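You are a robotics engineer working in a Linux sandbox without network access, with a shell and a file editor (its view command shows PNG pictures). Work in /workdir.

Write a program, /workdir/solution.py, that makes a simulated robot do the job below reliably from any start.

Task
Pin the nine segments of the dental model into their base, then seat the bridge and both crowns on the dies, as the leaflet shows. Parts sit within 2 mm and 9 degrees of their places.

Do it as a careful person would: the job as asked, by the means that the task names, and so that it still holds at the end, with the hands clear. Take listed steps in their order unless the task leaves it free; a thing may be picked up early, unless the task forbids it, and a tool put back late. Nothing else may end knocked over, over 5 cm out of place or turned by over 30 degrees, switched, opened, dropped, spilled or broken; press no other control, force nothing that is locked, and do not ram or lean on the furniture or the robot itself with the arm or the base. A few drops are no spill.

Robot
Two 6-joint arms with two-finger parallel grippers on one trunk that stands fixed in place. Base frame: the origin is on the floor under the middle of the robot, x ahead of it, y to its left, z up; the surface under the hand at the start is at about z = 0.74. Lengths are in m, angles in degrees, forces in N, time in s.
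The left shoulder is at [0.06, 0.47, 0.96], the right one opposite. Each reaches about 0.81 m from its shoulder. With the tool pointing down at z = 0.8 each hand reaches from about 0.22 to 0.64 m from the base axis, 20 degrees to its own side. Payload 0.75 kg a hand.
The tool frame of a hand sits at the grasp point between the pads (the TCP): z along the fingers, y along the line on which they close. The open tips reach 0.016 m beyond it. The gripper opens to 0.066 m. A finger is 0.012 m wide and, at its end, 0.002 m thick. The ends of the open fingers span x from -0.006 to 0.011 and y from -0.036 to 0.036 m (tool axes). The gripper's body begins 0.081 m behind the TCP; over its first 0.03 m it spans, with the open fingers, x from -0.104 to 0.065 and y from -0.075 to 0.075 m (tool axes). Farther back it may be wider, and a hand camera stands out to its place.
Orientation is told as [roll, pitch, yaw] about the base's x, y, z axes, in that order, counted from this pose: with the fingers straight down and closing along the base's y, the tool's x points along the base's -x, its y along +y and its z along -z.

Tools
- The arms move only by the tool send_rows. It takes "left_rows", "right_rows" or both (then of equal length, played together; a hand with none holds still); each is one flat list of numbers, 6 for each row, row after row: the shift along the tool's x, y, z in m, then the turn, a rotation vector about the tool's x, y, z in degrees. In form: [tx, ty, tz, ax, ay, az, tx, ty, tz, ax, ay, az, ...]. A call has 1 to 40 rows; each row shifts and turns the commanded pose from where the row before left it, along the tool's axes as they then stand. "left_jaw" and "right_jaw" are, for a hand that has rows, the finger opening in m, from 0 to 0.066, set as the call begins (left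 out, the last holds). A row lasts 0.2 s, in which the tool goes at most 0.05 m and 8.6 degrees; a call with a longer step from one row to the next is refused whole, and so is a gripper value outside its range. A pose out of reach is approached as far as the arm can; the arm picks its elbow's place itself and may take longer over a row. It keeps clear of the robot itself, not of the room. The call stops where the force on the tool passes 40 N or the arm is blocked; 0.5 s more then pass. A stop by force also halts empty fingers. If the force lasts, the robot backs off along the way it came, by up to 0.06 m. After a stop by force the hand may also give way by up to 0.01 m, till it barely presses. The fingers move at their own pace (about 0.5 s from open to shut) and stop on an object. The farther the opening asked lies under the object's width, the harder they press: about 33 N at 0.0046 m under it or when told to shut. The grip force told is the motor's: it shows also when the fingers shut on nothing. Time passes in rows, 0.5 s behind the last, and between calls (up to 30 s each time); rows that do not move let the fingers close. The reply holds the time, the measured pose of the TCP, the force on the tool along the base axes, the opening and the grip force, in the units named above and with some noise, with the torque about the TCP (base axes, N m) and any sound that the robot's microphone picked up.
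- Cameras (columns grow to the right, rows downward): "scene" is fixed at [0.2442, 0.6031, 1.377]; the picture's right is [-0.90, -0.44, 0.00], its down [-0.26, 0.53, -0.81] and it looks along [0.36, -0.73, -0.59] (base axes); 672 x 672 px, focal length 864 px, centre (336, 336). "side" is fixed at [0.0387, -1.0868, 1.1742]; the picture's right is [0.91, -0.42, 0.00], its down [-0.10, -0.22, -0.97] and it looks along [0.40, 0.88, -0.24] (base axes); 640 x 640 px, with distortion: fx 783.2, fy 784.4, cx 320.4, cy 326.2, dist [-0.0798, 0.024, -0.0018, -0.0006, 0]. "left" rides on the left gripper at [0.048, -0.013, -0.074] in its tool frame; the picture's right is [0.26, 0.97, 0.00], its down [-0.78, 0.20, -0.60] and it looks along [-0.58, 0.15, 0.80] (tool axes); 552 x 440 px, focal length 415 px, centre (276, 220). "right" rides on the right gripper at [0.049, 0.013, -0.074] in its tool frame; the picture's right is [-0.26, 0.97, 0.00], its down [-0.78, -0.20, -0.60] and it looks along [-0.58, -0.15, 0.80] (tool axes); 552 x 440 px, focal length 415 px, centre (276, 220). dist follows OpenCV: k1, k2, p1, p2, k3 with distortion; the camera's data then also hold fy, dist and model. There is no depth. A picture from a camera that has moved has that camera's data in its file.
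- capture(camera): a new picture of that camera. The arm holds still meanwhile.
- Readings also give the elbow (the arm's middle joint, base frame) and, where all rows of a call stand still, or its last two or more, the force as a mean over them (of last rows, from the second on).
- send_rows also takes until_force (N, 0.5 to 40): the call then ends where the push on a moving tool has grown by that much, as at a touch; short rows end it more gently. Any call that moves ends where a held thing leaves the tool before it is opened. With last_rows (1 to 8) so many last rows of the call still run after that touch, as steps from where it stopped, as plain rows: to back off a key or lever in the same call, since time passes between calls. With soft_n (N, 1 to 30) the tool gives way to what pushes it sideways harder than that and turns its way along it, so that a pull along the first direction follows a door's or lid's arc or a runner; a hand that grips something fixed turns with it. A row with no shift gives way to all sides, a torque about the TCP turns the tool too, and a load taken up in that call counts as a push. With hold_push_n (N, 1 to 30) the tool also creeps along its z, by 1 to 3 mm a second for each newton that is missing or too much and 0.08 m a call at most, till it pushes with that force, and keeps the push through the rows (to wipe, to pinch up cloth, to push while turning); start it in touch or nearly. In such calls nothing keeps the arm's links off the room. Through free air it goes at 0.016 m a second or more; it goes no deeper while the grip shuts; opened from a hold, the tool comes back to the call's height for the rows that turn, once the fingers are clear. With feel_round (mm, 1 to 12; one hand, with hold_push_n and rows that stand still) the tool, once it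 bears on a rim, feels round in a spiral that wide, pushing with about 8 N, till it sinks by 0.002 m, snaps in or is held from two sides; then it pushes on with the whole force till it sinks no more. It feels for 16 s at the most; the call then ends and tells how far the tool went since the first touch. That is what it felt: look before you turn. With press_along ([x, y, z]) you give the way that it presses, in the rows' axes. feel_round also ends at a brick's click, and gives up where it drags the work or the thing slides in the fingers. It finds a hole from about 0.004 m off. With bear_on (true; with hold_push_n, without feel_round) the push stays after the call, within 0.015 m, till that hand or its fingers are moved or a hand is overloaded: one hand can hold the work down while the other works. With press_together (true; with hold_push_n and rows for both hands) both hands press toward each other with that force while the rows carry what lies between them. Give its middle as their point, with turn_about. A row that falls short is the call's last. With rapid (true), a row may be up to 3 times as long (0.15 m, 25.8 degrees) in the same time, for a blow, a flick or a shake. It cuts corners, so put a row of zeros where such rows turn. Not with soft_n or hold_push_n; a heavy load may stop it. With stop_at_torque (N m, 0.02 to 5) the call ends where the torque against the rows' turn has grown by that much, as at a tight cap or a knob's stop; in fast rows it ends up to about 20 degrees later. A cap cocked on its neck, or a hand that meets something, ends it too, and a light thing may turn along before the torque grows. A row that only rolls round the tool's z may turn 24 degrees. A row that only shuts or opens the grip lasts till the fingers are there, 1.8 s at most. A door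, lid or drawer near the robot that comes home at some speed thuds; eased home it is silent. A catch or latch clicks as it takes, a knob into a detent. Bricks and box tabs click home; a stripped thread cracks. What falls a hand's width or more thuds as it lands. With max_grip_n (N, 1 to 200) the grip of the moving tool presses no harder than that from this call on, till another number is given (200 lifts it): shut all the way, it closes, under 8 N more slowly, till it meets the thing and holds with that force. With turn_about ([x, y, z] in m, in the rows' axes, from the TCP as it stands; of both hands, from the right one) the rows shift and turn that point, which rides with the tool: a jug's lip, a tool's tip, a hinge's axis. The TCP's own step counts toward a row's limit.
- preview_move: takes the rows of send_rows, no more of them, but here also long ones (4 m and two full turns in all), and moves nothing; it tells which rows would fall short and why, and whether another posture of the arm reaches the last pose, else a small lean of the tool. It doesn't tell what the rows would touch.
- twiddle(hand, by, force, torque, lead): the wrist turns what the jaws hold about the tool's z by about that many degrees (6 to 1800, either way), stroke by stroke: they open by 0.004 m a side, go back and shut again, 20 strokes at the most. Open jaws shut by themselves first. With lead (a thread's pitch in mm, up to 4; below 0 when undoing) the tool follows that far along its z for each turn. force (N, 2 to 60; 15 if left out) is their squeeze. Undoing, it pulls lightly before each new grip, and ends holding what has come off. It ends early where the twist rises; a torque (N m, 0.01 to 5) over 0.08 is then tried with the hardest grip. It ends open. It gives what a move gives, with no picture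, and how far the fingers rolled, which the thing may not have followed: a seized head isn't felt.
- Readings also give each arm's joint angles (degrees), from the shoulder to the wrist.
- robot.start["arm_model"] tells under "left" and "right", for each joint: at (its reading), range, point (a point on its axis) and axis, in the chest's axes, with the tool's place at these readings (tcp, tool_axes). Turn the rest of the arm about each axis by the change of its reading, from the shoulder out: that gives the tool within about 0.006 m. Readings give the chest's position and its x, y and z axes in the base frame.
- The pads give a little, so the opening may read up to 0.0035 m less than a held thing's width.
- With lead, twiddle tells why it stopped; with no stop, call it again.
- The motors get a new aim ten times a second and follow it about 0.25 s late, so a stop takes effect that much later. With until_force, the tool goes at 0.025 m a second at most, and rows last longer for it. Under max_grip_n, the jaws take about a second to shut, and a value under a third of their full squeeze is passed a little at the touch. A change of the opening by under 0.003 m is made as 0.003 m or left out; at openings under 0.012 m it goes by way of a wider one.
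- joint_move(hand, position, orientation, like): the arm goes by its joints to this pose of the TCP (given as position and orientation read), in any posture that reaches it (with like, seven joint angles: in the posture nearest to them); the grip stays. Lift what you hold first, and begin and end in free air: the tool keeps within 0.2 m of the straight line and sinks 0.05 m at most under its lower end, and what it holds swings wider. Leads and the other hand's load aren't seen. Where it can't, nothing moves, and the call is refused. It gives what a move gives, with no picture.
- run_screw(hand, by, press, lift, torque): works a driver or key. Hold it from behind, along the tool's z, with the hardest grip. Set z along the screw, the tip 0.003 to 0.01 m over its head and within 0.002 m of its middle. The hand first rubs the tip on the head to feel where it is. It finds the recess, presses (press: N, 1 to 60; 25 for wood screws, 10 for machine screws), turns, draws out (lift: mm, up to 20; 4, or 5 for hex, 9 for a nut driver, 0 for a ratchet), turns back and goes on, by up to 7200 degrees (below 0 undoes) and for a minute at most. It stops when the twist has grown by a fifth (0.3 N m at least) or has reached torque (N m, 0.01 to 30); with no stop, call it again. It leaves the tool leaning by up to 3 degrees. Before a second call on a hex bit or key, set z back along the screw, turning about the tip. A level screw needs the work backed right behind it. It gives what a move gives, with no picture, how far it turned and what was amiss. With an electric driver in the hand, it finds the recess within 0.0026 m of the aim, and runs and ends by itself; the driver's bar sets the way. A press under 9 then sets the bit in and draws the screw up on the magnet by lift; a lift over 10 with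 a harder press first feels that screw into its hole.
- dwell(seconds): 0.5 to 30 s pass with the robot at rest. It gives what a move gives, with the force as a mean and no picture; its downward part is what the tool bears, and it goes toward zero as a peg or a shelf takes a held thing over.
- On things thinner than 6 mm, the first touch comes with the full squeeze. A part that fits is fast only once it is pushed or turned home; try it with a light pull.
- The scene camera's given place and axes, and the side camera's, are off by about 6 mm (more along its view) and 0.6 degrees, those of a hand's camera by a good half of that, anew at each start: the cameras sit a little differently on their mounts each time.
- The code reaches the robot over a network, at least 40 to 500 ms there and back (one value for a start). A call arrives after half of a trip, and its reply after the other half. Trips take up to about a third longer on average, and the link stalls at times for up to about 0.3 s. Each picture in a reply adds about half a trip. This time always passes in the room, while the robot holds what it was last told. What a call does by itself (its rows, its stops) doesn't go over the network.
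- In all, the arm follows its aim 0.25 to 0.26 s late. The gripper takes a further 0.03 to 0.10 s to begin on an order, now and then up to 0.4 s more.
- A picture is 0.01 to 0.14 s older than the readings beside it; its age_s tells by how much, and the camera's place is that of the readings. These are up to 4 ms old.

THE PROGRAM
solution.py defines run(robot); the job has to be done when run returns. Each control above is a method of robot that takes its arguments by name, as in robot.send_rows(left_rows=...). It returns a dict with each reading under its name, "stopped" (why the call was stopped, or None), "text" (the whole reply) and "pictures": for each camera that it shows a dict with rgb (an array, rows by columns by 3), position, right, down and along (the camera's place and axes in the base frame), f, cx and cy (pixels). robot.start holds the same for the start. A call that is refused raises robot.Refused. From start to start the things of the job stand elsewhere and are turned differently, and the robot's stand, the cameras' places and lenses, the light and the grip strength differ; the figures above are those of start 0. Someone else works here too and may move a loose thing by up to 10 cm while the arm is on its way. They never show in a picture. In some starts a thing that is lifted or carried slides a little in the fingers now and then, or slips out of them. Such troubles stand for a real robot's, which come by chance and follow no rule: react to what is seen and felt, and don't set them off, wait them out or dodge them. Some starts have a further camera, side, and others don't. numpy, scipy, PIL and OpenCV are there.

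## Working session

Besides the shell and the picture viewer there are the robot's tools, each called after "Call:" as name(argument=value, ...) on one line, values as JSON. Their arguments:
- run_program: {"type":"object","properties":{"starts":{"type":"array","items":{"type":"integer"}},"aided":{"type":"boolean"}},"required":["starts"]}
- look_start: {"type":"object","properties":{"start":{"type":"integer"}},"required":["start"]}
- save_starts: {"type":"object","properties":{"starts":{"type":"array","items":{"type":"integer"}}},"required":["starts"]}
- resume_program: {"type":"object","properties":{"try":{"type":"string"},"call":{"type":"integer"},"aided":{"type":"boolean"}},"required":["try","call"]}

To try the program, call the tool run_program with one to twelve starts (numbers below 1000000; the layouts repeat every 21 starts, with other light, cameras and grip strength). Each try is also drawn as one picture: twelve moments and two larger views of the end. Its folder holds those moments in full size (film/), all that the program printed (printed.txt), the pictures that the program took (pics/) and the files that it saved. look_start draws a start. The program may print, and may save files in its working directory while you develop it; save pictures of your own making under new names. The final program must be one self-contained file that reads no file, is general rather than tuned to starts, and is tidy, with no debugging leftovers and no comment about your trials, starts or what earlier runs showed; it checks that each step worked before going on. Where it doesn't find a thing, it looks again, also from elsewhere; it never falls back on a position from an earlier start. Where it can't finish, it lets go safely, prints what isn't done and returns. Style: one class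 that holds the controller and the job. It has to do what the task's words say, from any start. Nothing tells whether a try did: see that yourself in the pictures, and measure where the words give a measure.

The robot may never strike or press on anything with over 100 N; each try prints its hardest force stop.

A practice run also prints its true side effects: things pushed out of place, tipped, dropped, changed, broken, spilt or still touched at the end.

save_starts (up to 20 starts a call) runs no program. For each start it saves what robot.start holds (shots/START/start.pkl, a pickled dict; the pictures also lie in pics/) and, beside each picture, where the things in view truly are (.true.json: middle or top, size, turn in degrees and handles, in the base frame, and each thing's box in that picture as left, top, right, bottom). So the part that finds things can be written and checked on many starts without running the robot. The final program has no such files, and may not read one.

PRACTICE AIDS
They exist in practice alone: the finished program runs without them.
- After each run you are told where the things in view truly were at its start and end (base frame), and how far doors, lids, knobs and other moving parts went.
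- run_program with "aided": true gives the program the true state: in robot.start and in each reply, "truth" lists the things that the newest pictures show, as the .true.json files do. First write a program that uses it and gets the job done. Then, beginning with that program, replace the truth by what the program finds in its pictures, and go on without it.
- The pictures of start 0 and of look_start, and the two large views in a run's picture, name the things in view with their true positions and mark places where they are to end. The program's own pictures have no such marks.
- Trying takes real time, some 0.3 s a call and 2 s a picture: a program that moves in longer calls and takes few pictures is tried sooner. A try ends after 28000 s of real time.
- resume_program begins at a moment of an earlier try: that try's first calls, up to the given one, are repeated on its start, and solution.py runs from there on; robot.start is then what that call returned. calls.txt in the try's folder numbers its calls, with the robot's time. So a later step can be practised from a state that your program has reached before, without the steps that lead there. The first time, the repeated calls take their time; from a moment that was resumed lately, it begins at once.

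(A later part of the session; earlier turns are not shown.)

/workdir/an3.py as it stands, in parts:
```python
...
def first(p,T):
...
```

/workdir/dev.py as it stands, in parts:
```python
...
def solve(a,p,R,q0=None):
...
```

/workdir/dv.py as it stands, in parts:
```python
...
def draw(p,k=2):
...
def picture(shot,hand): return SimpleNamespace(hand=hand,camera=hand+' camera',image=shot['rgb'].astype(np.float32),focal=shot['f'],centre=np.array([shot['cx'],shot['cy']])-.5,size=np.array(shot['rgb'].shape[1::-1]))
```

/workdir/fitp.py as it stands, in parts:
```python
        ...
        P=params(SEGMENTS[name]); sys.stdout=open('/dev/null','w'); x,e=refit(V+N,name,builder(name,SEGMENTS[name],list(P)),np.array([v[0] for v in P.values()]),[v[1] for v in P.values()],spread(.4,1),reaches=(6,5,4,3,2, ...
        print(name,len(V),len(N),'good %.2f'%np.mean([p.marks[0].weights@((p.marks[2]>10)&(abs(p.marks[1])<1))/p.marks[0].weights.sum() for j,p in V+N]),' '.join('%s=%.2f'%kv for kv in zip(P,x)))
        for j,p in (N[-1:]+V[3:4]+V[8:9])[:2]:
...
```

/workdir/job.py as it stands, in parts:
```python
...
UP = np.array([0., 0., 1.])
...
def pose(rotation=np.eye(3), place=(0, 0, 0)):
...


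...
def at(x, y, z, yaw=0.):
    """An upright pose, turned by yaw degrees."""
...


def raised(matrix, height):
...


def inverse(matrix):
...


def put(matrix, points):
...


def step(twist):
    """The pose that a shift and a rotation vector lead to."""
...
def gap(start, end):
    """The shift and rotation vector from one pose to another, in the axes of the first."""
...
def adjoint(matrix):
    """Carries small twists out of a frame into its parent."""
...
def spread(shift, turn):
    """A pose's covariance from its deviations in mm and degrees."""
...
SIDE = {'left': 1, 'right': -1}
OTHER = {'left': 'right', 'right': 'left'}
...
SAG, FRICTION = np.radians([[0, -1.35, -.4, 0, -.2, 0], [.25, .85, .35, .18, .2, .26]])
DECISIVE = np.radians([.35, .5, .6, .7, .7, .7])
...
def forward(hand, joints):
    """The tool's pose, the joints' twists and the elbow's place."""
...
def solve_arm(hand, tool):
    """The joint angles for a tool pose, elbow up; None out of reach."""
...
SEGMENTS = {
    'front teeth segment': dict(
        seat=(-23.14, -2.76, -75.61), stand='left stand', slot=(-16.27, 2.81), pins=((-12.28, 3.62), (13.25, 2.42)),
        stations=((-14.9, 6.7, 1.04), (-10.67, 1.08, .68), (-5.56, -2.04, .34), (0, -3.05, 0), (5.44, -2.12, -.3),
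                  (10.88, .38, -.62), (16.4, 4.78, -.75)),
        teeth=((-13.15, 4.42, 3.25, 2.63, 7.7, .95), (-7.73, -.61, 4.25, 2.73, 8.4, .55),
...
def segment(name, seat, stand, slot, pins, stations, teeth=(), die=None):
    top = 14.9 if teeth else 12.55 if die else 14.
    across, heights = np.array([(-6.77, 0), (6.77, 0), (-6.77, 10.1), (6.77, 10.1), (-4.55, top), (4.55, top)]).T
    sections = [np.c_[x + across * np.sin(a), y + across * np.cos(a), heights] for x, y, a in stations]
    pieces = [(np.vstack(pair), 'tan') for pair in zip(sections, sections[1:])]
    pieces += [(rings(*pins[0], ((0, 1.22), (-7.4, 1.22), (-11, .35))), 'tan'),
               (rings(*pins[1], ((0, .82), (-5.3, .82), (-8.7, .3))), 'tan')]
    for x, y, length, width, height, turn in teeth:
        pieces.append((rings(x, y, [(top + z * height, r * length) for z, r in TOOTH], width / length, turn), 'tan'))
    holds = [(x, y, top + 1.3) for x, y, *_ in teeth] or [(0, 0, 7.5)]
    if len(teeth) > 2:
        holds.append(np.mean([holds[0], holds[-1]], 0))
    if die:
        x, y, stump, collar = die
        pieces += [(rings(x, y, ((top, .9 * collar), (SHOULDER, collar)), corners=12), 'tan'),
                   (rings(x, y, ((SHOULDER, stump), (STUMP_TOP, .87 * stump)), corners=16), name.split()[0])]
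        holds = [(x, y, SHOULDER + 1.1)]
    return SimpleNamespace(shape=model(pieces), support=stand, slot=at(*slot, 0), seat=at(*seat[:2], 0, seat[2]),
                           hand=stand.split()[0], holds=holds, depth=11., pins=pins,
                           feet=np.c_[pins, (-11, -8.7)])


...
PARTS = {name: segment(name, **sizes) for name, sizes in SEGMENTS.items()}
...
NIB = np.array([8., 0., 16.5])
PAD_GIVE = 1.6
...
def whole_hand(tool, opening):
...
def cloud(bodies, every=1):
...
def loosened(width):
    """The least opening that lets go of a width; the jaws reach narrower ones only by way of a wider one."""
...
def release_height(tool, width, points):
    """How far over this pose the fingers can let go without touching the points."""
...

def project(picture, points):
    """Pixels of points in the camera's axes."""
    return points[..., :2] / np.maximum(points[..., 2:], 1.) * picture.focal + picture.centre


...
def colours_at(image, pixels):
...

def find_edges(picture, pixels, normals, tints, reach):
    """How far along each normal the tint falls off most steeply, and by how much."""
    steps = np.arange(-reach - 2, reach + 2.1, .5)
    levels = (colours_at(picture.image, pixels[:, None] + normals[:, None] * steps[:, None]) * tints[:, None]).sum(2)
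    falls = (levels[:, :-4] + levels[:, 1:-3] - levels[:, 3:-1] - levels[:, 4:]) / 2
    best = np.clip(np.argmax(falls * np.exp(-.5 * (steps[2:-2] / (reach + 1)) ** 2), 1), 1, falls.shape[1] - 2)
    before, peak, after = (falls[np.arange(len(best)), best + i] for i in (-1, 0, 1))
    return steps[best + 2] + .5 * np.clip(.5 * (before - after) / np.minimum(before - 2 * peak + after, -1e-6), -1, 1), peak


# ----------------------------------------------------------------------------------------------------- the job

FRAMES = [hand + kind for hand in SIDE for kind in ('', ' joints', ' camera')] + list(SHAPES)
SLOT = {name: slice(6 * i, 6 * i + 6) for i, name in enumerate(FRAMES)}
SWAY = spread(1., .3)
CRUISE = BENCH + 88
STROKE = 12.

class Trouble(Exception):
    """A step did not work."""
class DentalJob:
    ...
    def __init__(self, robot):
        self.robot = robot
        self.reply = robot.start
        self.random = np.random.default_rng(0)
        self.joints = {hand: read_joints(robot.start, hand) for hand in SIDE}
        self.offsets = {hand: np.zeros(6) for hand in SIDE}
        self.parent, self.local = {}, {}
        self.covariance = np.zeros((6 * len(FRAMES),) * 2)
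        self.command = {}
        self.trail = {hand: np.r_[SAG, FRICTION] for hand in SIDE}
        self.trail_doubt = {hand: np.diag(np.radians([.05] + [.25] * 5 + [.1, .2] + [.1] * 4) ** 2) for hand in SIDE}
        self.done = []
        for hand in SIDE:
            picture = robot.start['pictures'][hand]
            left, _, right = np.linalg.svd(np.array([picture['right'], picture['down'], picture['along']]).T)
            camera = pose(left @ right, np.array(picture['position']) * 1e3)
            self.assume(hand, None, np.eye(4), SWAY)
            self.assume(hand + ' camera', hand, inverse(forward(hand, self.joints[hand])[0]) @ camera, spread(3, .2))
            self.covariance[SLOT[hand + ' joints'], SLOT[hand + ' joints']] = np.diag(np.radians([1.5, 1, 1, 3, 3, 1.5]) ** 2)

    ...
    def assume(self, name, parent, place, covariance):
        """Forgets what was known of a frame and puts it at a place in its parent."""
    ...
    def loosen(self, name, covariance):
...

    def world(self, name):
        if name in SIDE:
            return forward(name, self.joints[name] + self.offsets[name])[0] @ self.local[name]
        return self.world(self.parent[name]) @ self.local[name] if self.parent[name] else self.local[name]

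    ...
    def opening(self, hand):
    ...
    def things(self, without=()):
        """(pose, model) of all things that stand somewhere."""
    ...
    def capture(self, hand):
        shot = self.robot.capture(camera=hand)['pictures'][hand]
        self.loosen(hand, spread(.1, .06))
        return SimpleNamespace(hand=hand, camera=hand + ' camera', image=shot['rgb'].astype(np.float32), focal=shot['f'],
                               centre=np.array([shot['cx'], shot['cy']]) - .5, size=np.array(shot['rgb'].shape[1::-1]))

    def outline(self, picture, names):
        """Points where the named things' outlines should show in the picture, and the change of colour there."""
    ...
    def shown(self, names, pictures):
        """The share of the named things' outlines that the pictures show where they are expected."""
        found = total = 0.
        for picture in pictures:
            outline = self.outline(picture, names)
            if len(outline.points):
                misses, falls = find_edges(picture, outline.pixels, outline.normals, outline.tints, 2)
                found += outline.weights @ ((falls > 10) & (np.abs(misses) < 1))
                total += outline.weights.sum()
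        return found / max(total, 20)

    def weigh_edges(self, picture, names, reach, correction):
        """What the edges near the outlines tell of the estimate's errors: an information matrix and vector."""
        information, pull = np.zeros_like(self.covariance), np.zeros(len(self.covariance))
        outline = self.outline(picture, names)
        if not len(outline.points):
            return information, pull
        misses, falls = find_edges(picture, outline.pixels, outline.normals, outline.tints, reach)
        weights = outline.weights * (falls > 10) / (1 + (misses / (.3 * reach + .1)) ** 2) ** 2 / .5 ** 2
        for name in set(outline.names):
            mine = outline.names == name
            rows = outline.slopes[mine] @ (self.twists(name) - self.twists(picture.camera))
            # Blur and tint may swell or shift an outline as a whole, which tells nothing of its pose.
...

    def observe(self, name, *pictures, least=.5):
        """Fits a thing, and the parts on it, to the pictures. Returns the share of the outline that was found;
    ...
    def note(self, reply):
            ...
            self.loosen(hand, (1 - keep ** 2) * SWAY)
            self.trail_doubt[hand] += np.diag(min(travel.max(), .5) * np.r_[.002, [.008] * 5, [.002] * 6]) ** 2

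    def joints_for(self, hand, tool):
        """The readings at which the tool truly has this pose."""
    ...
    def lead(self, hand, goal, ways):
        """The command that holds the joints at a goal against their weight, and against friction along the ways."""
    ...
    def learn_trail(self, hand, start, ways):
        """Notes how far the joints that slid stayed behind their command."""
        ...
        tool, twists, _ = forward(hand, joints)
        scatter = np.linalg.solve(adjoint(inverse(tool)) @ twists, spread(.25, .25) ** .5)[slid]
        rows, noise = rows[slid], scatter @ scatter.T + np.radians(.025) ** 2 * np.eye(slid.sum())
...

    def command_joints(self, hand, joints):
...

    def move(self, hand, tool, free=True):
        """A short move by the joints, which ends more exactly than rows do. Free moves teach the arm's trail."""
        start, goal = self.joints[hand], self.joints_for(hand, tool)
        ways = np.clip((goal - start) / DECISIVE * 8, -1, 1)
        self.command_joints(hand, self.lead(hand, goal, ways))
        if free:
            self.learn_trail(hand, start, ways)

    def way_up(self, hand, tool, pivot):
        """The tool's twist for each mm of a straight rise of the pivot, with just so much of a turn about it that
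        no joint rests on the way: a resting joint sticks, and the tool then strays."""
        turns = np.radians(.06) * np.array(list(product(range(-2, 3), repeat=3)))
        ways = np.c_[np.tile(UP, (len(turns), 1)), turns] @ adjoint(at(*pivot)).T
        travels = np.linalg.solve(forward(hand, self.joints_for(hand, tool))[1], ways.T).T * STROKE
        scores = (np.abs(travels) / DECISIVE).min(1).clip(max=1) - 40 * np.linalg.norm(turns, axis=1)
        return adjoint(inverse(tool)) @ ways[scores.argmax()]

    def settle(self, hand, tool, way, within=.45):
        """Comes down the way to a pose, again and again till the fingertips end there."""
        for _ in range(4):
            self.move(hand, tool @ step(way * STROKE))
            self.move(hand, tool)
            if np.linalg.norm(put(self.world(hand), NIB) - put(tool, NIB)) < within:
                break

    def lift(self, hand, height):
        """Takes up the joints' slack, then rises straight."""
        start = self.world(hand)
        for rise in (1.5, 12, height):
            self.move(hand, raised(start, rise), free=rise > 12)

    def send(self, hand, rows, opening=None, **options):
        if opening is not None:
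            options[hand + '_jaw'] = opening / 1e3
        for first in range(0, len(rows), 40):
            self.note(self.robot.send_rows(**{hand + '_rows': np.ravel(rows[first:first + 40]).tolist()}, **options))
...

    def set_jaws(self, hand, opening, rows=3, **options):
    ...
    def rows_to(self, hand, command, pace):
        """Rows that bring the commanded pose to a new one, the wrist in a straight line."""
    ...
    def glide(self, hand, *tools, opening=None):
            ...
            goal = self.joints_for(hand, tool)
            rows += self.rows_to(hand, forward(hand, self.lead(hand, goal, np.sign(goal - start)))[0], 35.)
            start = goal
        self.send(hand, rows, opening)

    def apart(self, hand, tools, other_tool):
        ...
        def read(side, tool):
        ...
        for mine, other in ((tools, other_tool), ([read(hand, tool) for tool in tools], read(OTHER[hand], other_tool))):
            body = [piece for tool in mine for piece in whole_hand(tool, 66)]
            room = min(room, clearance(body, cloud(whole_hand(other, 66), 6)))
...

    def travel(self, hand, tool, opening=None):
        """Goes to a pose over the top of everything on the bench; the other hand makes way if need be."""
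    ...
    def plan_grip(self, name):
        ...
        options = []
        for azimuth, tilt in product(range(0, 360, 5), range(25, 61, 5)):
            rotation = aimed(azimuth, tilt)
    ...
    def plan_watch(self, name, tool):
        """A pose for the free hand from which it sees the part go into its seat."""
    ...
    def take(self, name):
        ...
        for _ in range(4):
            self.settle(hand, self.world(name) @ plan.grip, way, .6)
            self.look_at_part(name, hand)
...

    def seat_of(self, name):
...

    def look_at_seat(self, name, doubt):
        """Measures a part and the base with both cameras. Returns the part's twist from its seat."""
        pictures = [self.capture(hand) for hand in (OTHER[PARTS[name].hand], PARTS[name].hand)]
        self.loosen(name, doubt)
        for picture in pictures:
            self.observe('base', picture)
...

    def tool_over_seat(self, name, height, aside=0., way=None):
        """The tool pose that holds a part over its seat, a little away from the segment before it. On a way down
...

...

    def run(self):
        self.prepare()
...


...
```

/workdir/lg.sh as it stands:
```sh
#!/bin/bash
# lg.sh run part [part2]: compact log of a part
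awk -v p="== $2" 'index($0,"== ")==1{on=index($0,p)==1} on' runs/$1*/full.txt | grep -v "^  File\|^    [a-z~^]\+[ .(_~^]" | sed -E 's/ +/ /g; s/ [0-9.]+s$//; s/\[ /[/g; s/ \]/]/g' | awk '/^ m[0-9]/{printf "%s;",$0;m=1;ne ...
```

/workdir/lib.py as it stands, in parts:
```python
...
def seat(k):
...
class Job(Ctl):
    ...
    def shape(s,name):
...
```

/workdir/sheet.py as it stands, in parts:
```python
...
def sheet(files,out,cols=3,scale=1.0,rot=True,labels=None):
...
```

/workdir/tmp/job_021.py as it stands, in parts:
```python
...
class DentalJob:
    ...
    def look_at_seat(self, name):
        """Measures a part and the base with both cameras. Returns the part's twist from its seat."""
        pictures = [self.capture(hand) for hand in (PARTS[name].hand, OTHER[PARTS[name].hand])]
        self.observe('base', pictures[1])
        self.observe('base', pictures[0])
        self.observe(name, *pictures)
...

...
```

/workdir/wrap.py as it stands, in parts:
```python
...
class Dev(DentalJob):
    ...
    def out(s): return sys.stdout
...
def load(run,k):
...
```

View /workdir/tmp/a.png

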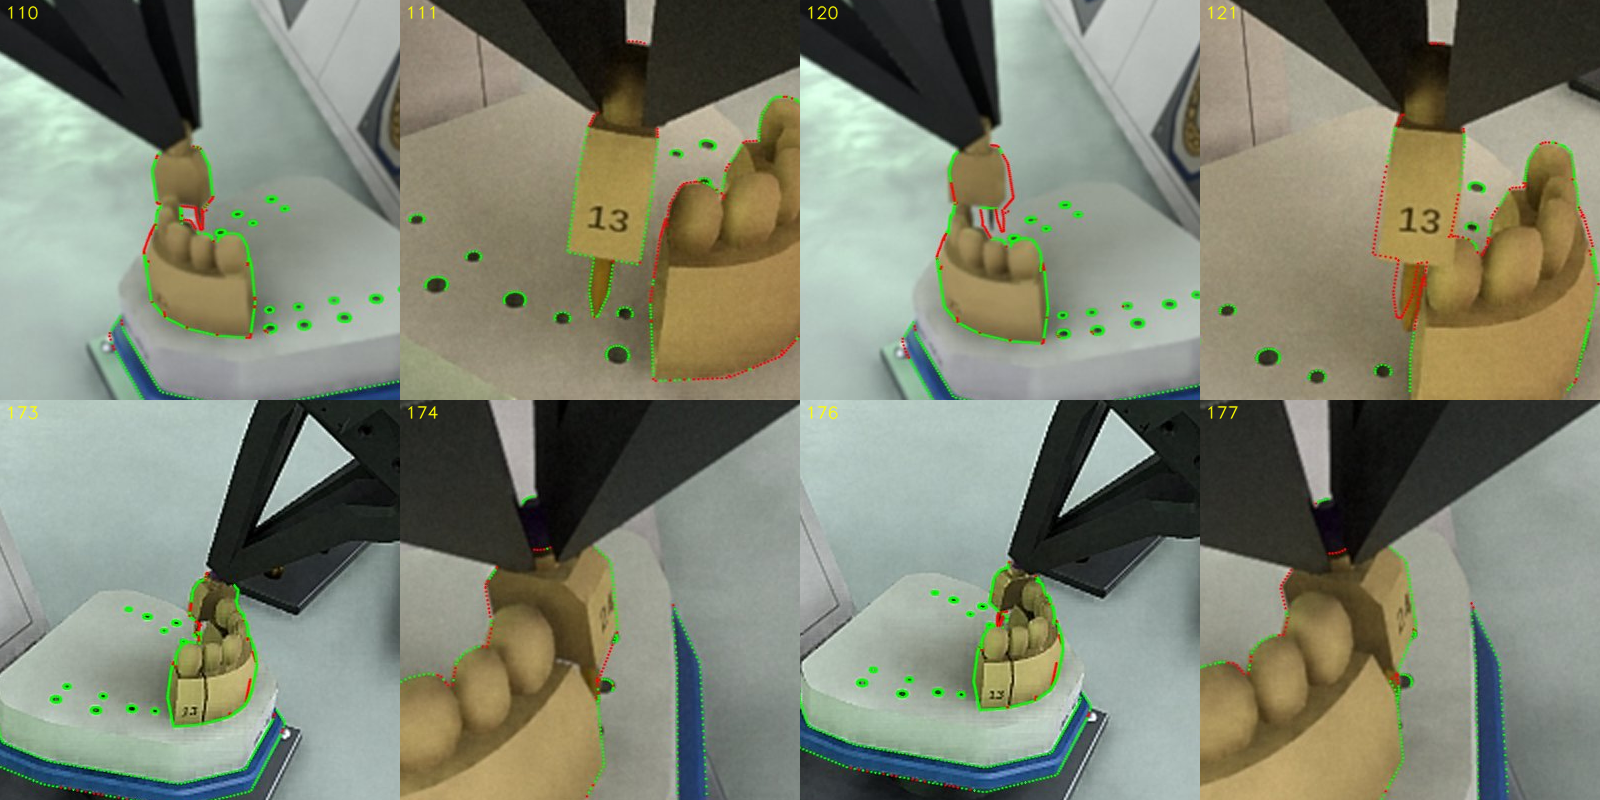

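```bash
cd /workdir
python3 - <<'E'
s=open('job.py').read()
a=s.index("def find_edges"); b=s.index("# ----------------------------------------------------------------------------------------------------- the job")
s=s[:a]+'''def find_edges(picture, pixels, normals, tints, reach):
    """How far along each normal the colour changes most steeply in the expected way, and whether it does at all."""
    steps = np.arange(-reach - 2, reach + 2.1, .5)
    colours = colours_at(picture.image, pixels[:, None] + normals[:, None] * steps[:, None])
    inner, outer = (colours[:, :-4] + colours[:, 1:-3]) / 2, (colours[:, 3:-1] + colours[:, 4:]) / 2
    changes = np.linalg.norm(inner - outer, axis=2)
    # Ratios of colours hold in light and shade alike.
    scores = changes * np.clip((np.log((inner + 10) / (outer + 10)) * tints[:, None]).sum(2) / .08, 0, 1)
    best = np.clip(np.argmax(scores * np.exp(-.5 * (steps[2:-2] / (reach + 1)) ** 2), 1), 1, scores.shape[1] - 2)
    before, peak, after = (scores[np.arange(len(best)), best + i] for i in (-1, 0, 1))
    between = np.clip(.5 * (before - after) / np.minimum(before - 2 * peak + after, -1e-6), -1, 1)
    return steps[best + 2] + .5 * between, peak > 11


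'''+s[b:]
s=s.replace("misses, falls = find_edges","misses, sharp = find_edges").replace("((falls > 10) & (np.abs(misses) < 1))","(sharp & (np.abs(misses) < 1))").replace("outline.weights * (falls > 10) /","outline.weights * sharp /")
s=s.replace('''            picture = robot.start['pictures'][hand]
            left, _, right = np.linalg.svd(np.array([picture['right'], picture['down'], picture['along']]).T)
            camera = pose(left @ right, np.array(picture['position']) * 1e3)
            self.assume(hand, None, np.eye(4), SWAY)
            self.assume(hand + ' camera', hand, inverse(forward(hand, self.joints[hand])[0]) @ camera, spread(3, .2))
''','''            self.mount[hand] = inverse(forward(hand, self.joints[hand])[0]) @ camera_pose(robot.start['pictures'][hand])
            self.assume(hand, None, np.eye(4), SWAY)
            self.assume(hand + ' camera', hand, self.mount[hand], spread(3, .2))
''')
s=s.replace("        self.command = {}\n","        self.command, self.mount = {}, {}\n        self.leaning = {hand: np.zeros(6) for hand in SIDE}\n")
s=s.replace('''def project(picture''','''def camera_pose(shot):
    left, _, right = np.linalg.svd(np.array([shot['right'], shot['down'], shot['along']]).T)
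    return pose(left @ right, np.array(shot['position']) * 1e3)


def project(picture''')
s=s.replace('''        self.loosen(hand, spread(.1, .06))
''','''        # The joints creep, so the camera's own place is fresher than the last move's readings.
        joints = solve_arm(hand, camera_pose(shot) @ inverse(self.mount[hand]))
        self.joints[hand] = self.joints[hand] if joints is None else joints
        self.loosen(hand, spread(.08, .05))
''')
s=s.replace("np.diag(min(travel.max(), .5) * np.r_[.002, [.008] * 5, [.002] * 6]) ** 2","np.diag(min(travel.max(), .4) ** 1.4 * np.r_[.004, [.016] * 5, [.004] * 6]) ** 2")
s=s.replace("spread(.25, .25) ** .5)[slid]","spread(.45, .2) ** .5)[slid]")
a=s.index("    def move(self"); b=s.index("    def send(self")
s=s[:a]+'''    def move(self, hand, tool, free=True):
        """A short straight move by the joints, which ends more exactly than rows do. Joints that have to turn back
        first take up their slack, so that all set off together. Free moves teach the arm's trail."""
        start, goal = self.joints[hand], self.joints_for(hand, tool)
        ways = np.clip((goal - start) / DECISIVE * 8, -1, 1)
        if np.abs((ways - self.leaning[hand]) * FRICTION)[:3].max() > np.radians(.3):
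            self.command_joints(hand, self.lead(hand, start, .8 * ways))
        self.command_joints(hand, self.lead(hand, goal, ways))
        self.leaning[hand] = ways
        if free:
            self.learn_trail(hand, start, ways)

    def way_up(self, hand, tool, pivot, drift=(0, 0, 0)):
        """The tool's twist for each mm of a straight rise of the pivot, with just so much of a turn about it that
        no joint rests on the way: a resting joint sticks, and the tool then strays."""
        turns = np.radians(.1) * np.array(list(product(range(-3, 4), repeat=3)))
        ways = np.c_[np.tile(UP + drift, (len(turns), 1)), turns] @ adjoint(at(*pivot)).T
        travels = np.linalg.solve(forward(hand, self.joints_for(hand, tool))[1], ways.T).T * STROKE
        scores = (np.abs(travels) / DECISIVE).min(1).clip(max=1) - 40 * np.linalg.norm(turns, axis=1)
        return adjoint(inverse(tool)) @ ways[scores.argmax()]

    def settle(self, hand, tool, way, within):
        """Comes down the way to a pose, again and again till the fingertips end there."""
        for _ in range(5):
            self.move(hand, tool @ step(way * STROKE))
            self.move(hand, tool)
            if np.linalg.norm(put(self.world(hand), NIB) - put(tool, NIB)) < within:
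                break

    def lift(self, hand, height):
        start = self.world(hand)
        self.move(hand, raised(start, 12), free=False)
        self.move(hand, raised(start, height), free=False)

'''+s[b:]
s=s.replace("STROKE = 12.","STROKE = 5.5")
s=s.replace('''            rows += self.rows_to(hand, forward(hand, self.lead(hand, goal, np.sign(goal - start)))[0], 35.)
''','''            self.leaning[hand] = np.sign(goal - start)
            rows += self.rows_to(hand, forward(hand, self.lead(hand, goal, self.leaning[hand]))[0], 35.)
''')
s=s.replace("holds = [(x, y, top + 1.3) for","holds = [(x, y, top + .5) for")
s=s.replace("range(25, 61, 5)","range(25, 51, 5)")
s=s.replace("way, .6)","way, .75)")
s=s.replace("for hand in (OTHER[PARTS[name].hand], PARTS[name].hand)]\n        self.loosen(name, doubt)\n        for picture in pictures:","for hand in (PARTS[name].hand, OTHER[PARTS[name].hand])]\n        self.loosen(name, doubt)\n        for picture in pictures[::-1]:")
a=s.index("    def tool_over_seat"); b=s.index("    def run(self)")
s=s[:a]+'''    def away(self, name):
        """The direction in which a segment's seat is free."""
        return self.seat_of(name)[:3, 0] * -np.sign(PARTS[name].seat[1, 3]) * (0 < len(self.done) < len(SEGMENTS))

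    def tool_over_seat(self, name, height, aside=0.):
        """The tool pose that holds a part over its seat, so far away from the segment before it."""
        return at(*(height * UP + aside * self.away(name))) @ self.seat_of(name) @ inverse(self.local[name])

    def feet(self, name, tool):
        """Where a held part's pins or mouths are, in the axes of its seat, with the tool at this pose."""
        return put(inverse(self.seat_of(name)) @ tool @ self.local[name], PARTS[name].feet)

    def enter(self, name, way, nudge):
        """Hovers just over the seat, then aims the part through the holes' mouths. Tells whether it went in."""
        part, hand = PARTS[name], PARTS[name].hand

        def on_way(height):
            return at(*nudge) @ self.tool_over_seat(name, part.depth, .1) @ step(way * height)

        def stray():
            now = self.feet(name, self.world(hand))
            height = now[0, 2] - self.feet(name, on_way(0))[0, 2]
            return (now - self.feet(name, on_way(height))) * [1, 1, 0], height

        for attempt in range(8):
            self.move(hand, on_way(HOVER + STROKE))
            self.move(hand, on_way(HOVER))
            if np.linalg.norm(stray()[0], axis=1).max() < .55 + .05 * attempt:
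                self.look_at_seat(name, spread(.05, .2))
                if np.linalg.norm(stray()[0], axis=1).max() < .75 + .05 * attempt:
                    break
        print('   stray', stray()[0].ravel(), stray()[1], 'nudge', nudge)
        self.move(hand, at(*self.seat_of(name)[:3, :3] @ stray()[0].mean(0) * -.7) @ on_way(-2.4), free=False)
        twist = self.look_at_seat(name, spread(.3, 1.5))
        print('   feet', self.feet(name, self.world(hand)).ravel())
        return twist[2] < part.depth - 1.3

    def lower(self, name):
        """Lowers a part that has entered as far as the fingers have room. Tells whether it is deep enough."""
        part, hand = PARTS[name], PARTS[name].hand
        room = release_height(self.tool_over_seat(name, 0), self.opening(hand) + PAD_GIVE, cloud(self.things(), 2))
        lowest = np.clip(room, .6, part.depth * .55)
        print('   room', room)
        height = gap(self.seat_of(name), self.world(name))[2]
        while height > lowest + .8:
            goal = max(lowest - .3, height - 4.5)
            self.move(hand, self.tool_over_seat(name, goal), free=False)
            twist = self.look_at_seat(name, spread(.3, 1.5))
            if np.degrees(np.linalg.norm(twist[3:])) > 10:
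                return False
            height, gained = twist[2], height - twist[2]
            if gained < height - goal:
                break
        return height < max(lowest + 1.2, part.depth / 2)

    def hover(self, name):
        """Measures a held part high over its seat, and brings it down beside its neighbour. Returns the way in."""
        part, hand = PARTS[name], PARTS[name].hand
        self.look_at_seat(name, spread(.3, 1.5))
        mouth = put(self.seat_of(name), part.feet.mean(0) + part.depth * UP)
        way = self.way_up(hand, self.tool_over_seat(name, part.depth), mouth, .13 * self.away(name))
        self.settle(hand, self.tool_over_seat(name, part.depth + 16, 3.5), way, 1.)
        self.look_at_seat(name, spread(.05, .2))
        self.move(hand, self.tool_over_seat(name, part.depth, 2.2) @ step(way * (HOVER + STROKE + .5)))
        return way

    def set_down(self, name):
        part, hand = PARTS[name], PARTS[name].hand
        self.travel(OTHER[hand], self.plan_watch(name, self.tool_over_seat(name, 0)), 66)
        self.travel(hand, self.tool_over_seat(name, part.depth + 24, 3))
        for attempt in range(6):
            nudge = .6 * (attempt > 1) * np.array([np.cos(2.4 * attempt), np.sin(2.4 * attempt), 0])
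            if self.enter(name, self.hover(name), nudge) and self.lower(name):
                break
            self.move(hand, raised(self.world(hand), part.depth + 3 - gap(self.seat_of(name), self.world(name))[2]), free=False)
            self.move(hand, at(*(16 * UP + 4 * self.away(name))) @ self.world(hand), free=False)
        else:
            raise Trouble(f'the {name} does not go in')
        self.set_jaws(hand, loosened(self.opening(hand) + PAD_GIVE))
        self.assume(name, 'base', part.seat, spread((.5, .5, 2), 2))
        self.lift(hand, 30)
        self.set_jaws(hand, 40)
        twist = self.look_at_seat(name, spread((.3, .3, 1), 1))
        print('   SEATED', name, twist[:3], np.degrees(twist[3:]))
        self.assume(name, 'base', part.seat, spread(.2, .7))
        self.done.append(name)

'''+s[b:]
s=s.replace("STROKE = 5.5","STROKE, HOVER = 5.5, 1.6")
s=s.replace('''            body = [piece for tool in mine for piece in whole_hand(tool, 66)]''','''            body = [piece for tool in mine for piece in whole_hand(tool, 30)]''')
open('job.py','w').write(s)
for f in ('dv.py','refit.py','fitp.py'):
    t=open(f).read().replace('(f>10)','f').replace("(p.marks[2]>10)","p.marks[2]"); open(f,'w').write(t)
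E
python3 - <<'E'
from wrap import *
ims=[]
for run,k in (('022_start2',86),('022_start2',77),('022_start7',63),('022_start5',25)):
    j,n,P=load(run,k); A=j.world(n); r=j.observe(n,*P); print(n,r,gap(A,j.world(n)))
    for p in P:
        o=j.outline(p,[n]); p.marks=(o,*find_edges(p,o.pixels,o.normals,o.tints,2)); c=np.clip((o.pixels.mean(0)*3).astype(int),200,[1450,1100]); ims.append(draw(p,3)[c[1]-200:c[1]+200,c[0]-200:c[0]+200])
from sheet import sheet; sheet(ims,'tmp/a.png',4,1)
E
```

```text
purple die 0.6011307833840291 [ 0.21 -0.04  0.   -0.01 -0.   -0.01]
purple die 0.8978215728798842 [-0.97 -0.29  0.72 -0.03  0.04 -0.04]
canine segment 0.9480017494562044 [ 0.    0.01 -0.04 -0.01  0.    0.  ]
front teeth segment 0.9418562489240377 [-0.02  0.02 -0.02 -0.   -0.   -0.  ]
```

View /workdir/tmp/a.png

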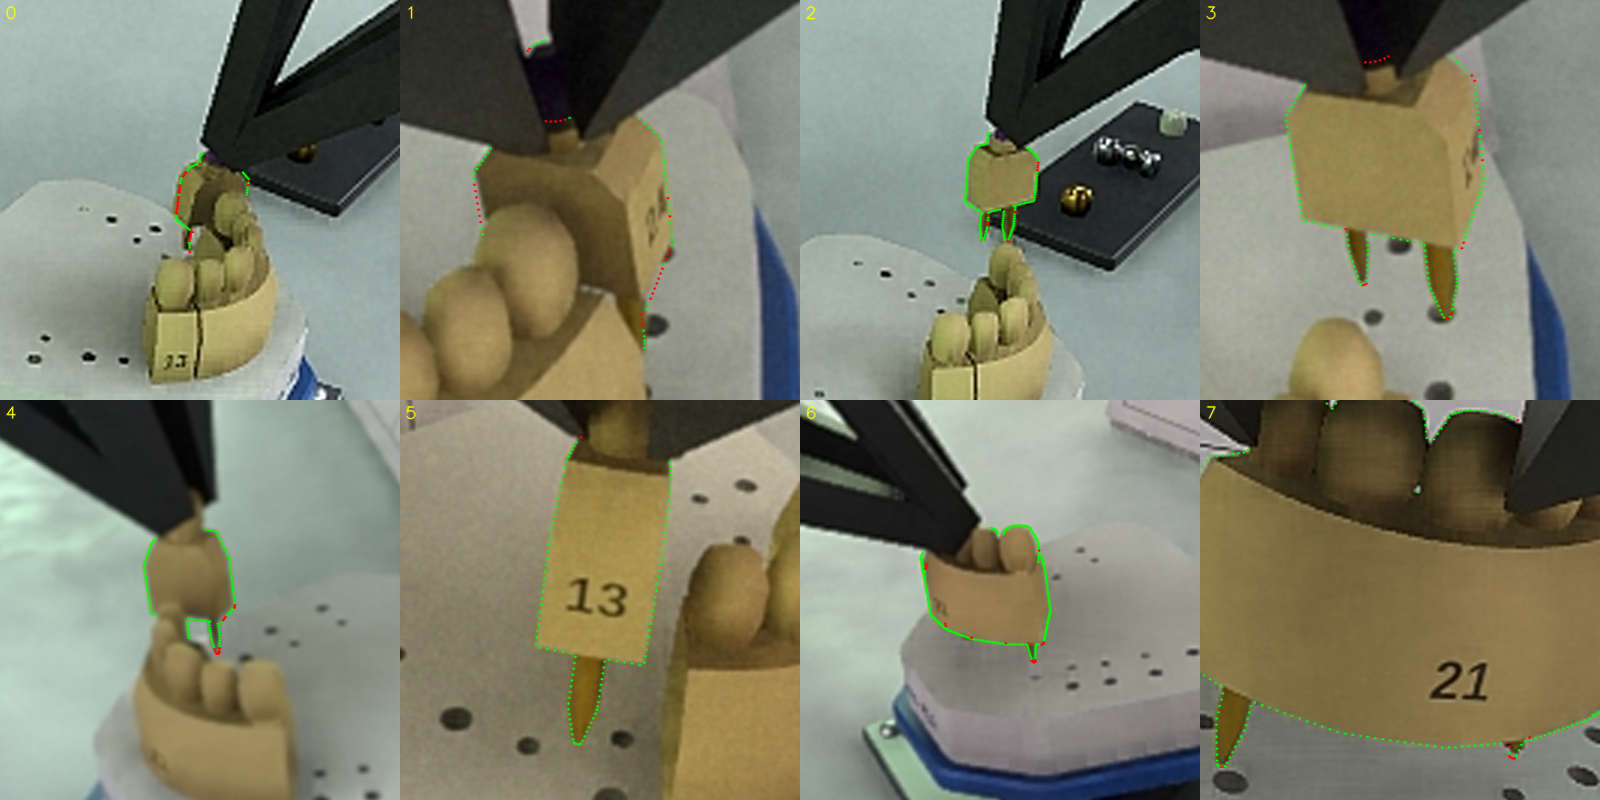

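```bash
cd /workdir && python3 - <<'E'
s=open('job.py').read()
s=s.replace('''    def world(self, name):''','''    def slacken(self, name, degrees):
        """Allows for a part's having turned so far: in a hand mostly about the line between the pads."""
        if self.parent[name] in SIDE:
            to_pads = adjoint(inverse(self.local[name]) @ at(*NIB))
            self.loosen(name, to_pads @ spread(.08 * degrees, np.array([.4, 1, .4]) * degrees) @ to_pads.T)
        else:
            self.loosen(name, spread(.2 * degrees, degrees))

    def world(self, name):''')
s=s.replace("def look_at_seat(self, name, doubt):","def look_at_seat(self, name, degrees):").replace("self.loosen(name, doubt)","self.slacken(name, degrees)")
s=s.replace("look_at_seat(name, spread(.05, .2))\n                if","look_at_seat(name, 1.5)\n                if").replace("look_at_seat(name, spread(.05, .2))","look_at_seat(name, .3)").replace("look_at_seat(name, spread(.3, 1.5))","look_at_seat(name, 3)").replace("look_at_seat(name, spread((.3, .3, 1), 1))","look_at_seat(name, 1)")
open('job.py','w').write(s)
E
sed -i 's/for p in P:\n            p.all_marks/XX/' wrap.py; grep -n "look_at_seat" job.py
```

```text
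1011:    def look_at_seat(self, name, degrees):
1051:                self.look_at_seat(name, 1.5)
1056:        twist = self.look_at_seat(name, 3)
1070:            twist = self.look_at_seat(name, 3)
1081:        self.look_at_seat(name, 3)
1085:        self.look_at_seat(name, .3)
1105:        twist = self.look_at_seat(name, 1)
```

Call:
run_program(starts=[5,2,7], aided=true)

```text
start 5: the program ran to its end; ended at 42 s after 28 calls; force stops 0; side effects: none; picture: runs/023_start5/film.png
truly, at the start (base frame, m): front teeth segment middle [0.399, 0.18, 0.768], turned -53.0 degrees; canine segment middle [0.425, 0.142, 0.768], turned -53.0 degrees; premolar segment middle [0.378, -0.136, 0.768], turned -81.0 degrees; blue die middle [0.396, -0.244, 0.767], turned -81.0 degrees; green die middle [0.445, 0.114, 0.767], turned -53.0 degrees; purple die middle [0.384, -0.171, 0.767], turned -81.0 degrees; bare ridge segment middle [0.401, -0.277, 0.763], turned -81.0 degrees; red die middle [0.367, 0.217, 0.767], turned -53.0 degrees; back molar segment middle [0.39, -0.207, 0.767], turned -81.0 degrees; gold crown middle [0.533, -0.115, 0.75], turned -124.0 degrees; white crown middle [0.483, -0.19, 0.75], turned -124.0 degrees; silver bridge middle [0.508, -0.153, 0.75], turned -34.0 degrees; die stand middle [0.406, 0.166, 0.751], turned -53.0 degrees; die stand middle [0.39, -0.207, 0.751], turned -81.0 degrees; mixing tile middle [0.508, -0.153, 0.743], turned -124.0 degrees
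truly, at the end (base frame, m): front teeth segment middle [0.399, 0.18, 0.768], turned -53.0 degrees; canine segment middle [0.425, 0.142, 0.768], turned -53.0 degrees; premolar segment middle [0.378, -0.136, 0.768], turned -81.0 degrees; blue die middle [0.396, -0.244, 0.767], turned -81.0 degrees; green die middle [0.445, 0.114, 0.767], turned -53.0 degrees; purple die middle [0.384, -0.171, 0.767], turned -81.0 degrees; bare ridge segment middle [0.401, -0.277, 0.763], turned -81.0 degrees; red die middle [0.367, 0.217, 0.767], turned -53.0 degrees; back molar segment middle [0.39, -0.207, 0.767], turned -81.0 degrees; gold crown middle [0.533, -0.115, 0.75], turned -124.0 degrees; white crown middle [0.483, -0.19, 0.75], turned -124.0 degrees; silver bridge middle [0.508, -0.153, 0.75], turned -34.0 degrees; die stand middle [0.406, 0.166, 0.751], turned -53.0 degrees; die stand middle [0.39, -0.207, 0.751], turned -81.0 degrees; mixing tile middle [0.508, -0.153, 0.743], turned -124.0 degrees; leaflet middle [0.774, -0.03, 0.873], turned -82.0 degrees
  File "/workdir/job.py", line 980, in look_at_part
    raise Trouble(f'the {name} is not where it was')
job.Trouble: the front teeth segment is not where it was

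start 2: the program ran to its end; ended at 204 s after 245 calls; force stops 0; side effects: dm canine is still touched; picture: runs/023_start2/film.png
truly, at the start (base frame, m): front teeth segment middle [0.546, 0.183, 0.768], turned -96.0 degrees; canine segment middle [0.538, 0.137, 0.768], turned -96.0 degrees; premolar segment middle [0.444, -0.173, 0.768], turned -86.0 degrees; blue die middle [0.452, -0.282, 0.767], turned -86.0 degrees; green die middle [0.534, 0.103, 0.767], turned -96.0 degrees; purple die middle [0.446, -0.209, 0.767], turned -86.0 degrees; bare ridge segment middle [0.454, -0.316, 0.763], turned -86.0 degrees; red die middle [0.548, 0.232, 0.767], turned -96.0 degrees; back molar segment middle [0.449, -0.245, 0.767], turned -86.0 degrees; gold crown middle [0.544, -0.187, 0.75], turned -98.0 degrees; white crown middle [0.533, -0.276, 0.75], turned -98.0 degrees; silver bridge middle [0.539, -0.232, 0.75], turned -8.0 degrees; die stand middle [0.541, 0.167, 0.751], turned -96.0 degrees; die stand middle [0.449, -0.244, 0.751], turned -86.0 degrees; mixing tile middle [0.539, -0.232, 0.743], turned -98.0 degrees; leaflet middle [0.71, 0.125, 0.873], turned -91.0 degrees
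truly, at the end (base frame, m): front teeth segment middle [0.518, -0.033, 0.79], turned -75.0 degrees; canine segment middle [0.526, -0.012, 0.818], turned -138.0 degrees; premolar segment middle [0.444, -0.173, 0.768], turned -86.0 degrees; blue die middle [0.452, -0.282, 0.767], turned -86.0 degrees; green die middle [0.534, 0.103, 0.767], turned -96.0 degrees; purple die middle [0.446, -0.209, 0.767], turned -86.0 degrees; bare ridge segment middle [0.454, -0.316, 0.763], turned -86.0 degrees; red die middle [0.548, 0.231, 0.767], turned -96.0 degrees; back molar segment middle [0.449, -0.245, 0.767], turned -86.0 degrees; gold crown middle [0.544, -0.187, 0.75], turned -98.0 degrees; white crown middle [0.533, -0.276, 0.75], turned -98.0 degrees; silver bridge middle [0.539, -0.232, 0.75], turned -8.0 degrees; die stand middle [0.449, -0.244, 0.751], turned -86.0 degrees; mixing tile middle [0.539, -0.232, 0.743], turned -98.0 degrees; die stand middle [0.541, 0.167, 0.751], turned -96.0 degrees; leaflet middle [0.71, 0.125, 0.873], turned -91.0 degrees
  File "/workdir/job.py", line 1018, in look_at_seat
    raise Trouble(f'the {name} is not to be seen at its seat')
job.Trouble: the canine segment is not to be seen at its seat

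start 7: the program ran to its end; ended at 20 s after 14 calls; force stops 0; side effects: none; picture: runs/023_start7/film.png
truly, at the start (base frame, m): front teeth segment middle [0.42, 0.182, 0.768], turned -96.0 degrees; canine segment middle [0.412, 0.136, 0.768], turned -96.0 degrees; premolar segment middle [0.5, -0.164, 0.768], turned -110.0 degrees; blue die middle [0.462, -0.267, 0.767], turned -110.0 degrees; green die middle [0.409, 0.102, 0.767], turned -96.0 degrees; purple die middle [0.487, -0.198, 0.767], turned -110.0 degrees; bare ridge segment middle [0.45, -0.298, 0.763], turned -110.0 degrees; red die middle [0.422, 0.231, 0.767], turned -96.0 degrees; back molar segment middle [0.475, -0.231, 0.767], turned -110.0 degrees; gold crown middle [0.584, -0.209, 0.75], turned -85.0 degrees; white crown middle [0.592, -0.299, 0.75], turned -85.0 degrees; silver bridge middle [0.589, -0.254, 0.75], turned 5.0 degrees; die stand middle [0.416, 0.166, 0.751], turned -96.0 degrees; die stand middle [0.475, -0.231, 0.751], turned -110.0 degrees; mixing tile middle [0.588, -0.254, 0.743], turned -85.0 degrees; leaflet middle [0.747, 0.112, 0.873], turned -108.0 degrees
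truly, at the end (base frame, m): front teeth segment middle [0.42, 0.182, 0.768], turned -96.0 degrees; canine segment middle [0.412, 0.136, 0.768], turned -96.0 degrees; premolar segment middle [0.5, -0.164, 0.768], turned -110.0 degrees; blue die middle [0.462, -0.267, 0.767], turned -110.0 degrees; green die middle [0.409, 0.102, 0.767], turned -96.0 degrees; purple die middle [0.487, -0.198, 0.767], turned -110.0 degrees; bare ridge segment middle [0.45, -0.298, 0.763], turned -110.0 degrees; red die middle [0.422, 0.231, 0.767], turned -96.0 degrees; back molar segment middle [0.475, -0.231, 0.767], turned -110.0 degrees; gold crown middle [0.584, -0.209, 0.75], turned -85.0 degrees; white crown middle [0.592, -0.299, 0.75], turned -85.0 degrees; silver bridge middle [0.589, -0.254, 0.75], turned 5.0 degrees; die stand middle [0.416, 0.166, 0.751], turned -96.0 degrees; die stand middle [0.475, -0.231, 0.751], turned -110.0 degrees; mixing tile middle [0.588, -0.254, 0.743], turned -85.0 degrees; leaflet middle [0.747, 0.112, 0.873], turned -108.0 degrees
  File "/workdir/job.py", line 958, in find
    raise Trouble(f'the {name} is not to be seen')
job.Trouble: the base is not to be seen
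```

```bash
cd /workdir && head -20 runs/023_start5/full.txt | cut -c1-100; head -9 runs/023_start7/full.txt | cut -c1-100; head -3 runs/022_start7/full.txt | cut -c1-100;  head -4 runs/022_start5/full.txt | cut -c1-100; grep "o1[0-3] " runs/022_start5/full.txt; ./lg.sh 023_start2 canine | cut -c1-250 | grep -v "base 0" | tail -32
```

```text
  o1 c3l left 0.97/265 [-1.1 -0.1 -1.6] [0.2 0.4 0. ] 0.1s
  o2 c6r right 0.92/262 [ 2.4 -3.3  4.1] [ 0.1  0.3 -0.3] 0.1s
  o3 c8r base 0.89/220 [-2.9 -0.3  8. ] [-3.2 -2.4  1. ] 0.2s
  o4 c10r base 0.88/340 [-1.2  3.  -1.8] [-0.3 -0.2  0.1] 0.2s
  o5 c12r base 0.89/366 [ 0.2 -3.5 -2.7] [-0.4 -0.2 -0.4] 0.2s
  o6 c14r base 0.94/436 [-1.8  2.2 -0.6] [0.3 0.  0.4] 0.2s
  o7 c16r right FAIL 0.25/320 [0. 0. 0.] [0. 0. 0.] 0.3s
  o8 c16r right 0.95/416 [-2.4  1.  -0.9] [ 0.2  0.  -2.3] 0.3s
  o9 c18r tile 0.90/209 [-1.1  0.9 -0.9] [-0.1 -0.2  2.6] 0.2s
  o10 c20l base 0.92/315 [ 3.1 -9.2  8.2] [ 2.2 -4.3 -1.6] 0.5s
  o11 c22l base 0.92/398 [ 3.7  3.  -1.5] [-0.2 -0.8  0.5] 0.2s
  o12 c24l base 0.84/381 [-0.7 -1.3 -1.1] [ 0.3  0.  -0.2] 0.2s
  o13 c26l left 0.92/431 [-1.7  0.7 -0.2] [0.1 0.2 2.3] 0.3s
== front call 26 t 37.2
  o14 c28l left 0.96/162 [-1.7  0.8 -1.3] [0.1 0.6 0.2] 0.3s
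   shown front 0.00/0
Traceback (most recent call last):
  File "/workdir/wrap.py", line 49, in go
    try: (main or cls.run)(j)
         ~~~~~~~~~~~~~~~~~^^^
== canine call 199 t 162.8
 o100 c201l left 0.95/139 [-0.2 0.1 -1.1] [-0.3 0.1 0.4]
 shown canine 0.99/46
 o101 c203l left 0.96/288 [0.3 -0. -0.2] [-0.2 -0.1 -0.2]
 shown canine 0.98/108
 m205 l [0.2 -0.2 0.9] 0.2; m207 l [-0.2 -1. 0.3] 0.4; m209 l [-0.2 -0.9 -1.1] 0.2; m211 l [0.3 0.4 -0.1] 0.1;
 o102 c212l left 0.96/354 [0. -0. -0.2] [-0. 0. 0.]
 shown canine 0.98/126
 grip miss [-0.32 1.13 0.21]
 m214 l [0.1 -0.3 -0.2] 0.2; m216 l [0.3 0.1 0.1] 0.2;
 o103 c217l left 0.97/354 [0.2 -0. -0.1] [-0. 0. -0.]
 shown canine 0.98/126
 grip miss [-0.04 1.25 0.24]
 m219 l [-0.1 0. -0.2] 0.3; m221 l [-0.1 0.2 -0.1] 0.1;
 o104 c222l left 0.97/355 [-0.2 0. -0.1] [-0. 0. 0.]
 shown canine 0.96/126
 grip miss [0.01 0.52 0.27]
 width 5.0 7.365452875768728 7.53475863883928
 m225 l [1.1 -0.4 1.2] 0.3; m226 l [0.5 -0. 0.3] 0.2;
 o105 c227l canine 0.92/120 [0.3 -0.5 0.1] [2. 0.8 1.6]
 o108 c230l+231r canine 0.97/193 [0. -0.5 0.] [-2. -0.1 0.3]
 at seat [0.75 -0.78 34.76] [-2.33 0.52 0.06]
 m233 l [1. 0.9 -0.1] 0.4; m235 l [-0.6 -0.2 -1.4] 0.3; m237 l [-0.1 0.2 -0.5] 0.3; m239 l [-0.9 0.6 -0.2] 0.1; m241 l [0.1 -0.5 0.] 0.3; m243 l [0.1 0.7 -0.] 0.2;
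 o111 c244l+245r canine FAIL 0.49/188 [0. 0. 0.] [0. 0. 0.]
Traceback (most recent call last):
job.Trouble: the canine segment is not to be seen at its seat
```

```bash
cd /workdir && ./lg.sh 023_start2 front | cut -c1-200 | grep "seat\|stray\|feet\|width"; python3 v.py 023_start2 2 100 230 231 244 245 && cp tmp/a.png tmp/b.png && python3 - <<'E'
import cv2,numpy as np
b=cv2.imread('tmp/b.png'); ims=[cv2.resize(cv2.imread(f),(533,425)) for f in ('runs/023_start5/obs/d028.jpg','runs/023_start7/obs/d008.jpg','runs/022_start7/obs/d008.jpg')]
cv2.imwrite('tmp/a.png',np.vstack([b[:,:1599],np.hstack(ims)]))
E
```

```text
 width 5.3 6.485198481168615 0.0
 at seat [0.97 -4.04 33.18] [1.33 -3.13 1.29]
 at seat [0.67 -0.08 26.69] [0.4 -0.19 -0.36]
 at seat [1.38 0.12 12.09] [0.65 -2.29 3.13]
 at seat [0.85 0.29 12.47] [-0.32 -0.27 0.15]
 at seat [0.31 0.32 12.6] [-0.29 -0.24 0.2]
 stray [0.29 0.2 0. 0.3 0.36 0.] 1.528549355659674 nudge [0. 0. 0.]
 at seat [0.87 1.43 10.57] [0.37 0.49 0.3]
 feet [-11.52 5.06 -0.31 14.03 3.98 1.77]
 at seat [3.72 3.47 39.44] [0.93 0.05 -0.15]
 at seat [1. 1.01 27.15] [0.15 -0.17 -0.19]
 at seat [0.34 0.15 12.83] [-0.32 -0.12 0.03]
 stray [0.37 0.06 0. 0.38 0.16 -0.] 1.7866073477822262 nudge [-0. 0. 0.]
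 at seat [0.83 1.52 10.61] [0.37 0.42 0.48]
 feet [-11.56 5.11 -0.27 13.99 4.11 1.83]
 at seat [2.22 3.72 32.4] [0.57 0.17 0.89]
 at seat [0.41 0.94 27.44] [0.27 -0.31 -0.18]
 at seat [1.45 0.73 12.7] [-0.02 -0.1 -0.09]
 at seat [0.94 0.66 12.86] [0.21 0.03 -0.17]
 at seat [1.38 0.35 12.33] [0.24 -0.03 -0.14]
 at seat [1.27 -0.01 12.04] [0.09 -0.37 -0.09]
 stray [0.77 0.13 0. 0.76 0.12 0.] 0.9680229814299786 nudge [0.05 -0.6 0.]
 at seat [0.58 0.49 8.75] [-0.04 0.33 0.4]
 feet [-11.79 4.02 -2.18 13.76 3. -0.03]
 at seat [2.34 0.66 10.5] [0.34 1.16 0.34]
 at seat [4.49 2.85 38.19] [0.53 0.95 0.66]
 at seat [-0.24 -0.17 26.28] [0.09 -0.34 -0.02]
 at seat [0.1 0.68 11.73] [-0.01 -0.07 -0.31]
 stray [0.5 0.27 0. 0.5 0.16 0.] 0.7095282892032113 nudge [0.37 0.48 0.]
 at seat [-0.57 0.14 8.39] [0.49 0.61 0.19]
 feet [-12.98 3.82 -2.44 12.57 2.68 -0.43]
 at seat [0.16 0.09 3.13] [-0.01 0.45 0.27]
 at seat [0.29 0.32 1.57] [0.22 0.46 0.15]
 at seat [0.12 0.24 -0.1] [-0.09 0.46 0.21]
 at seat [-0.03 0.18 -0.16] [0.09 0.31 -0.4]
```

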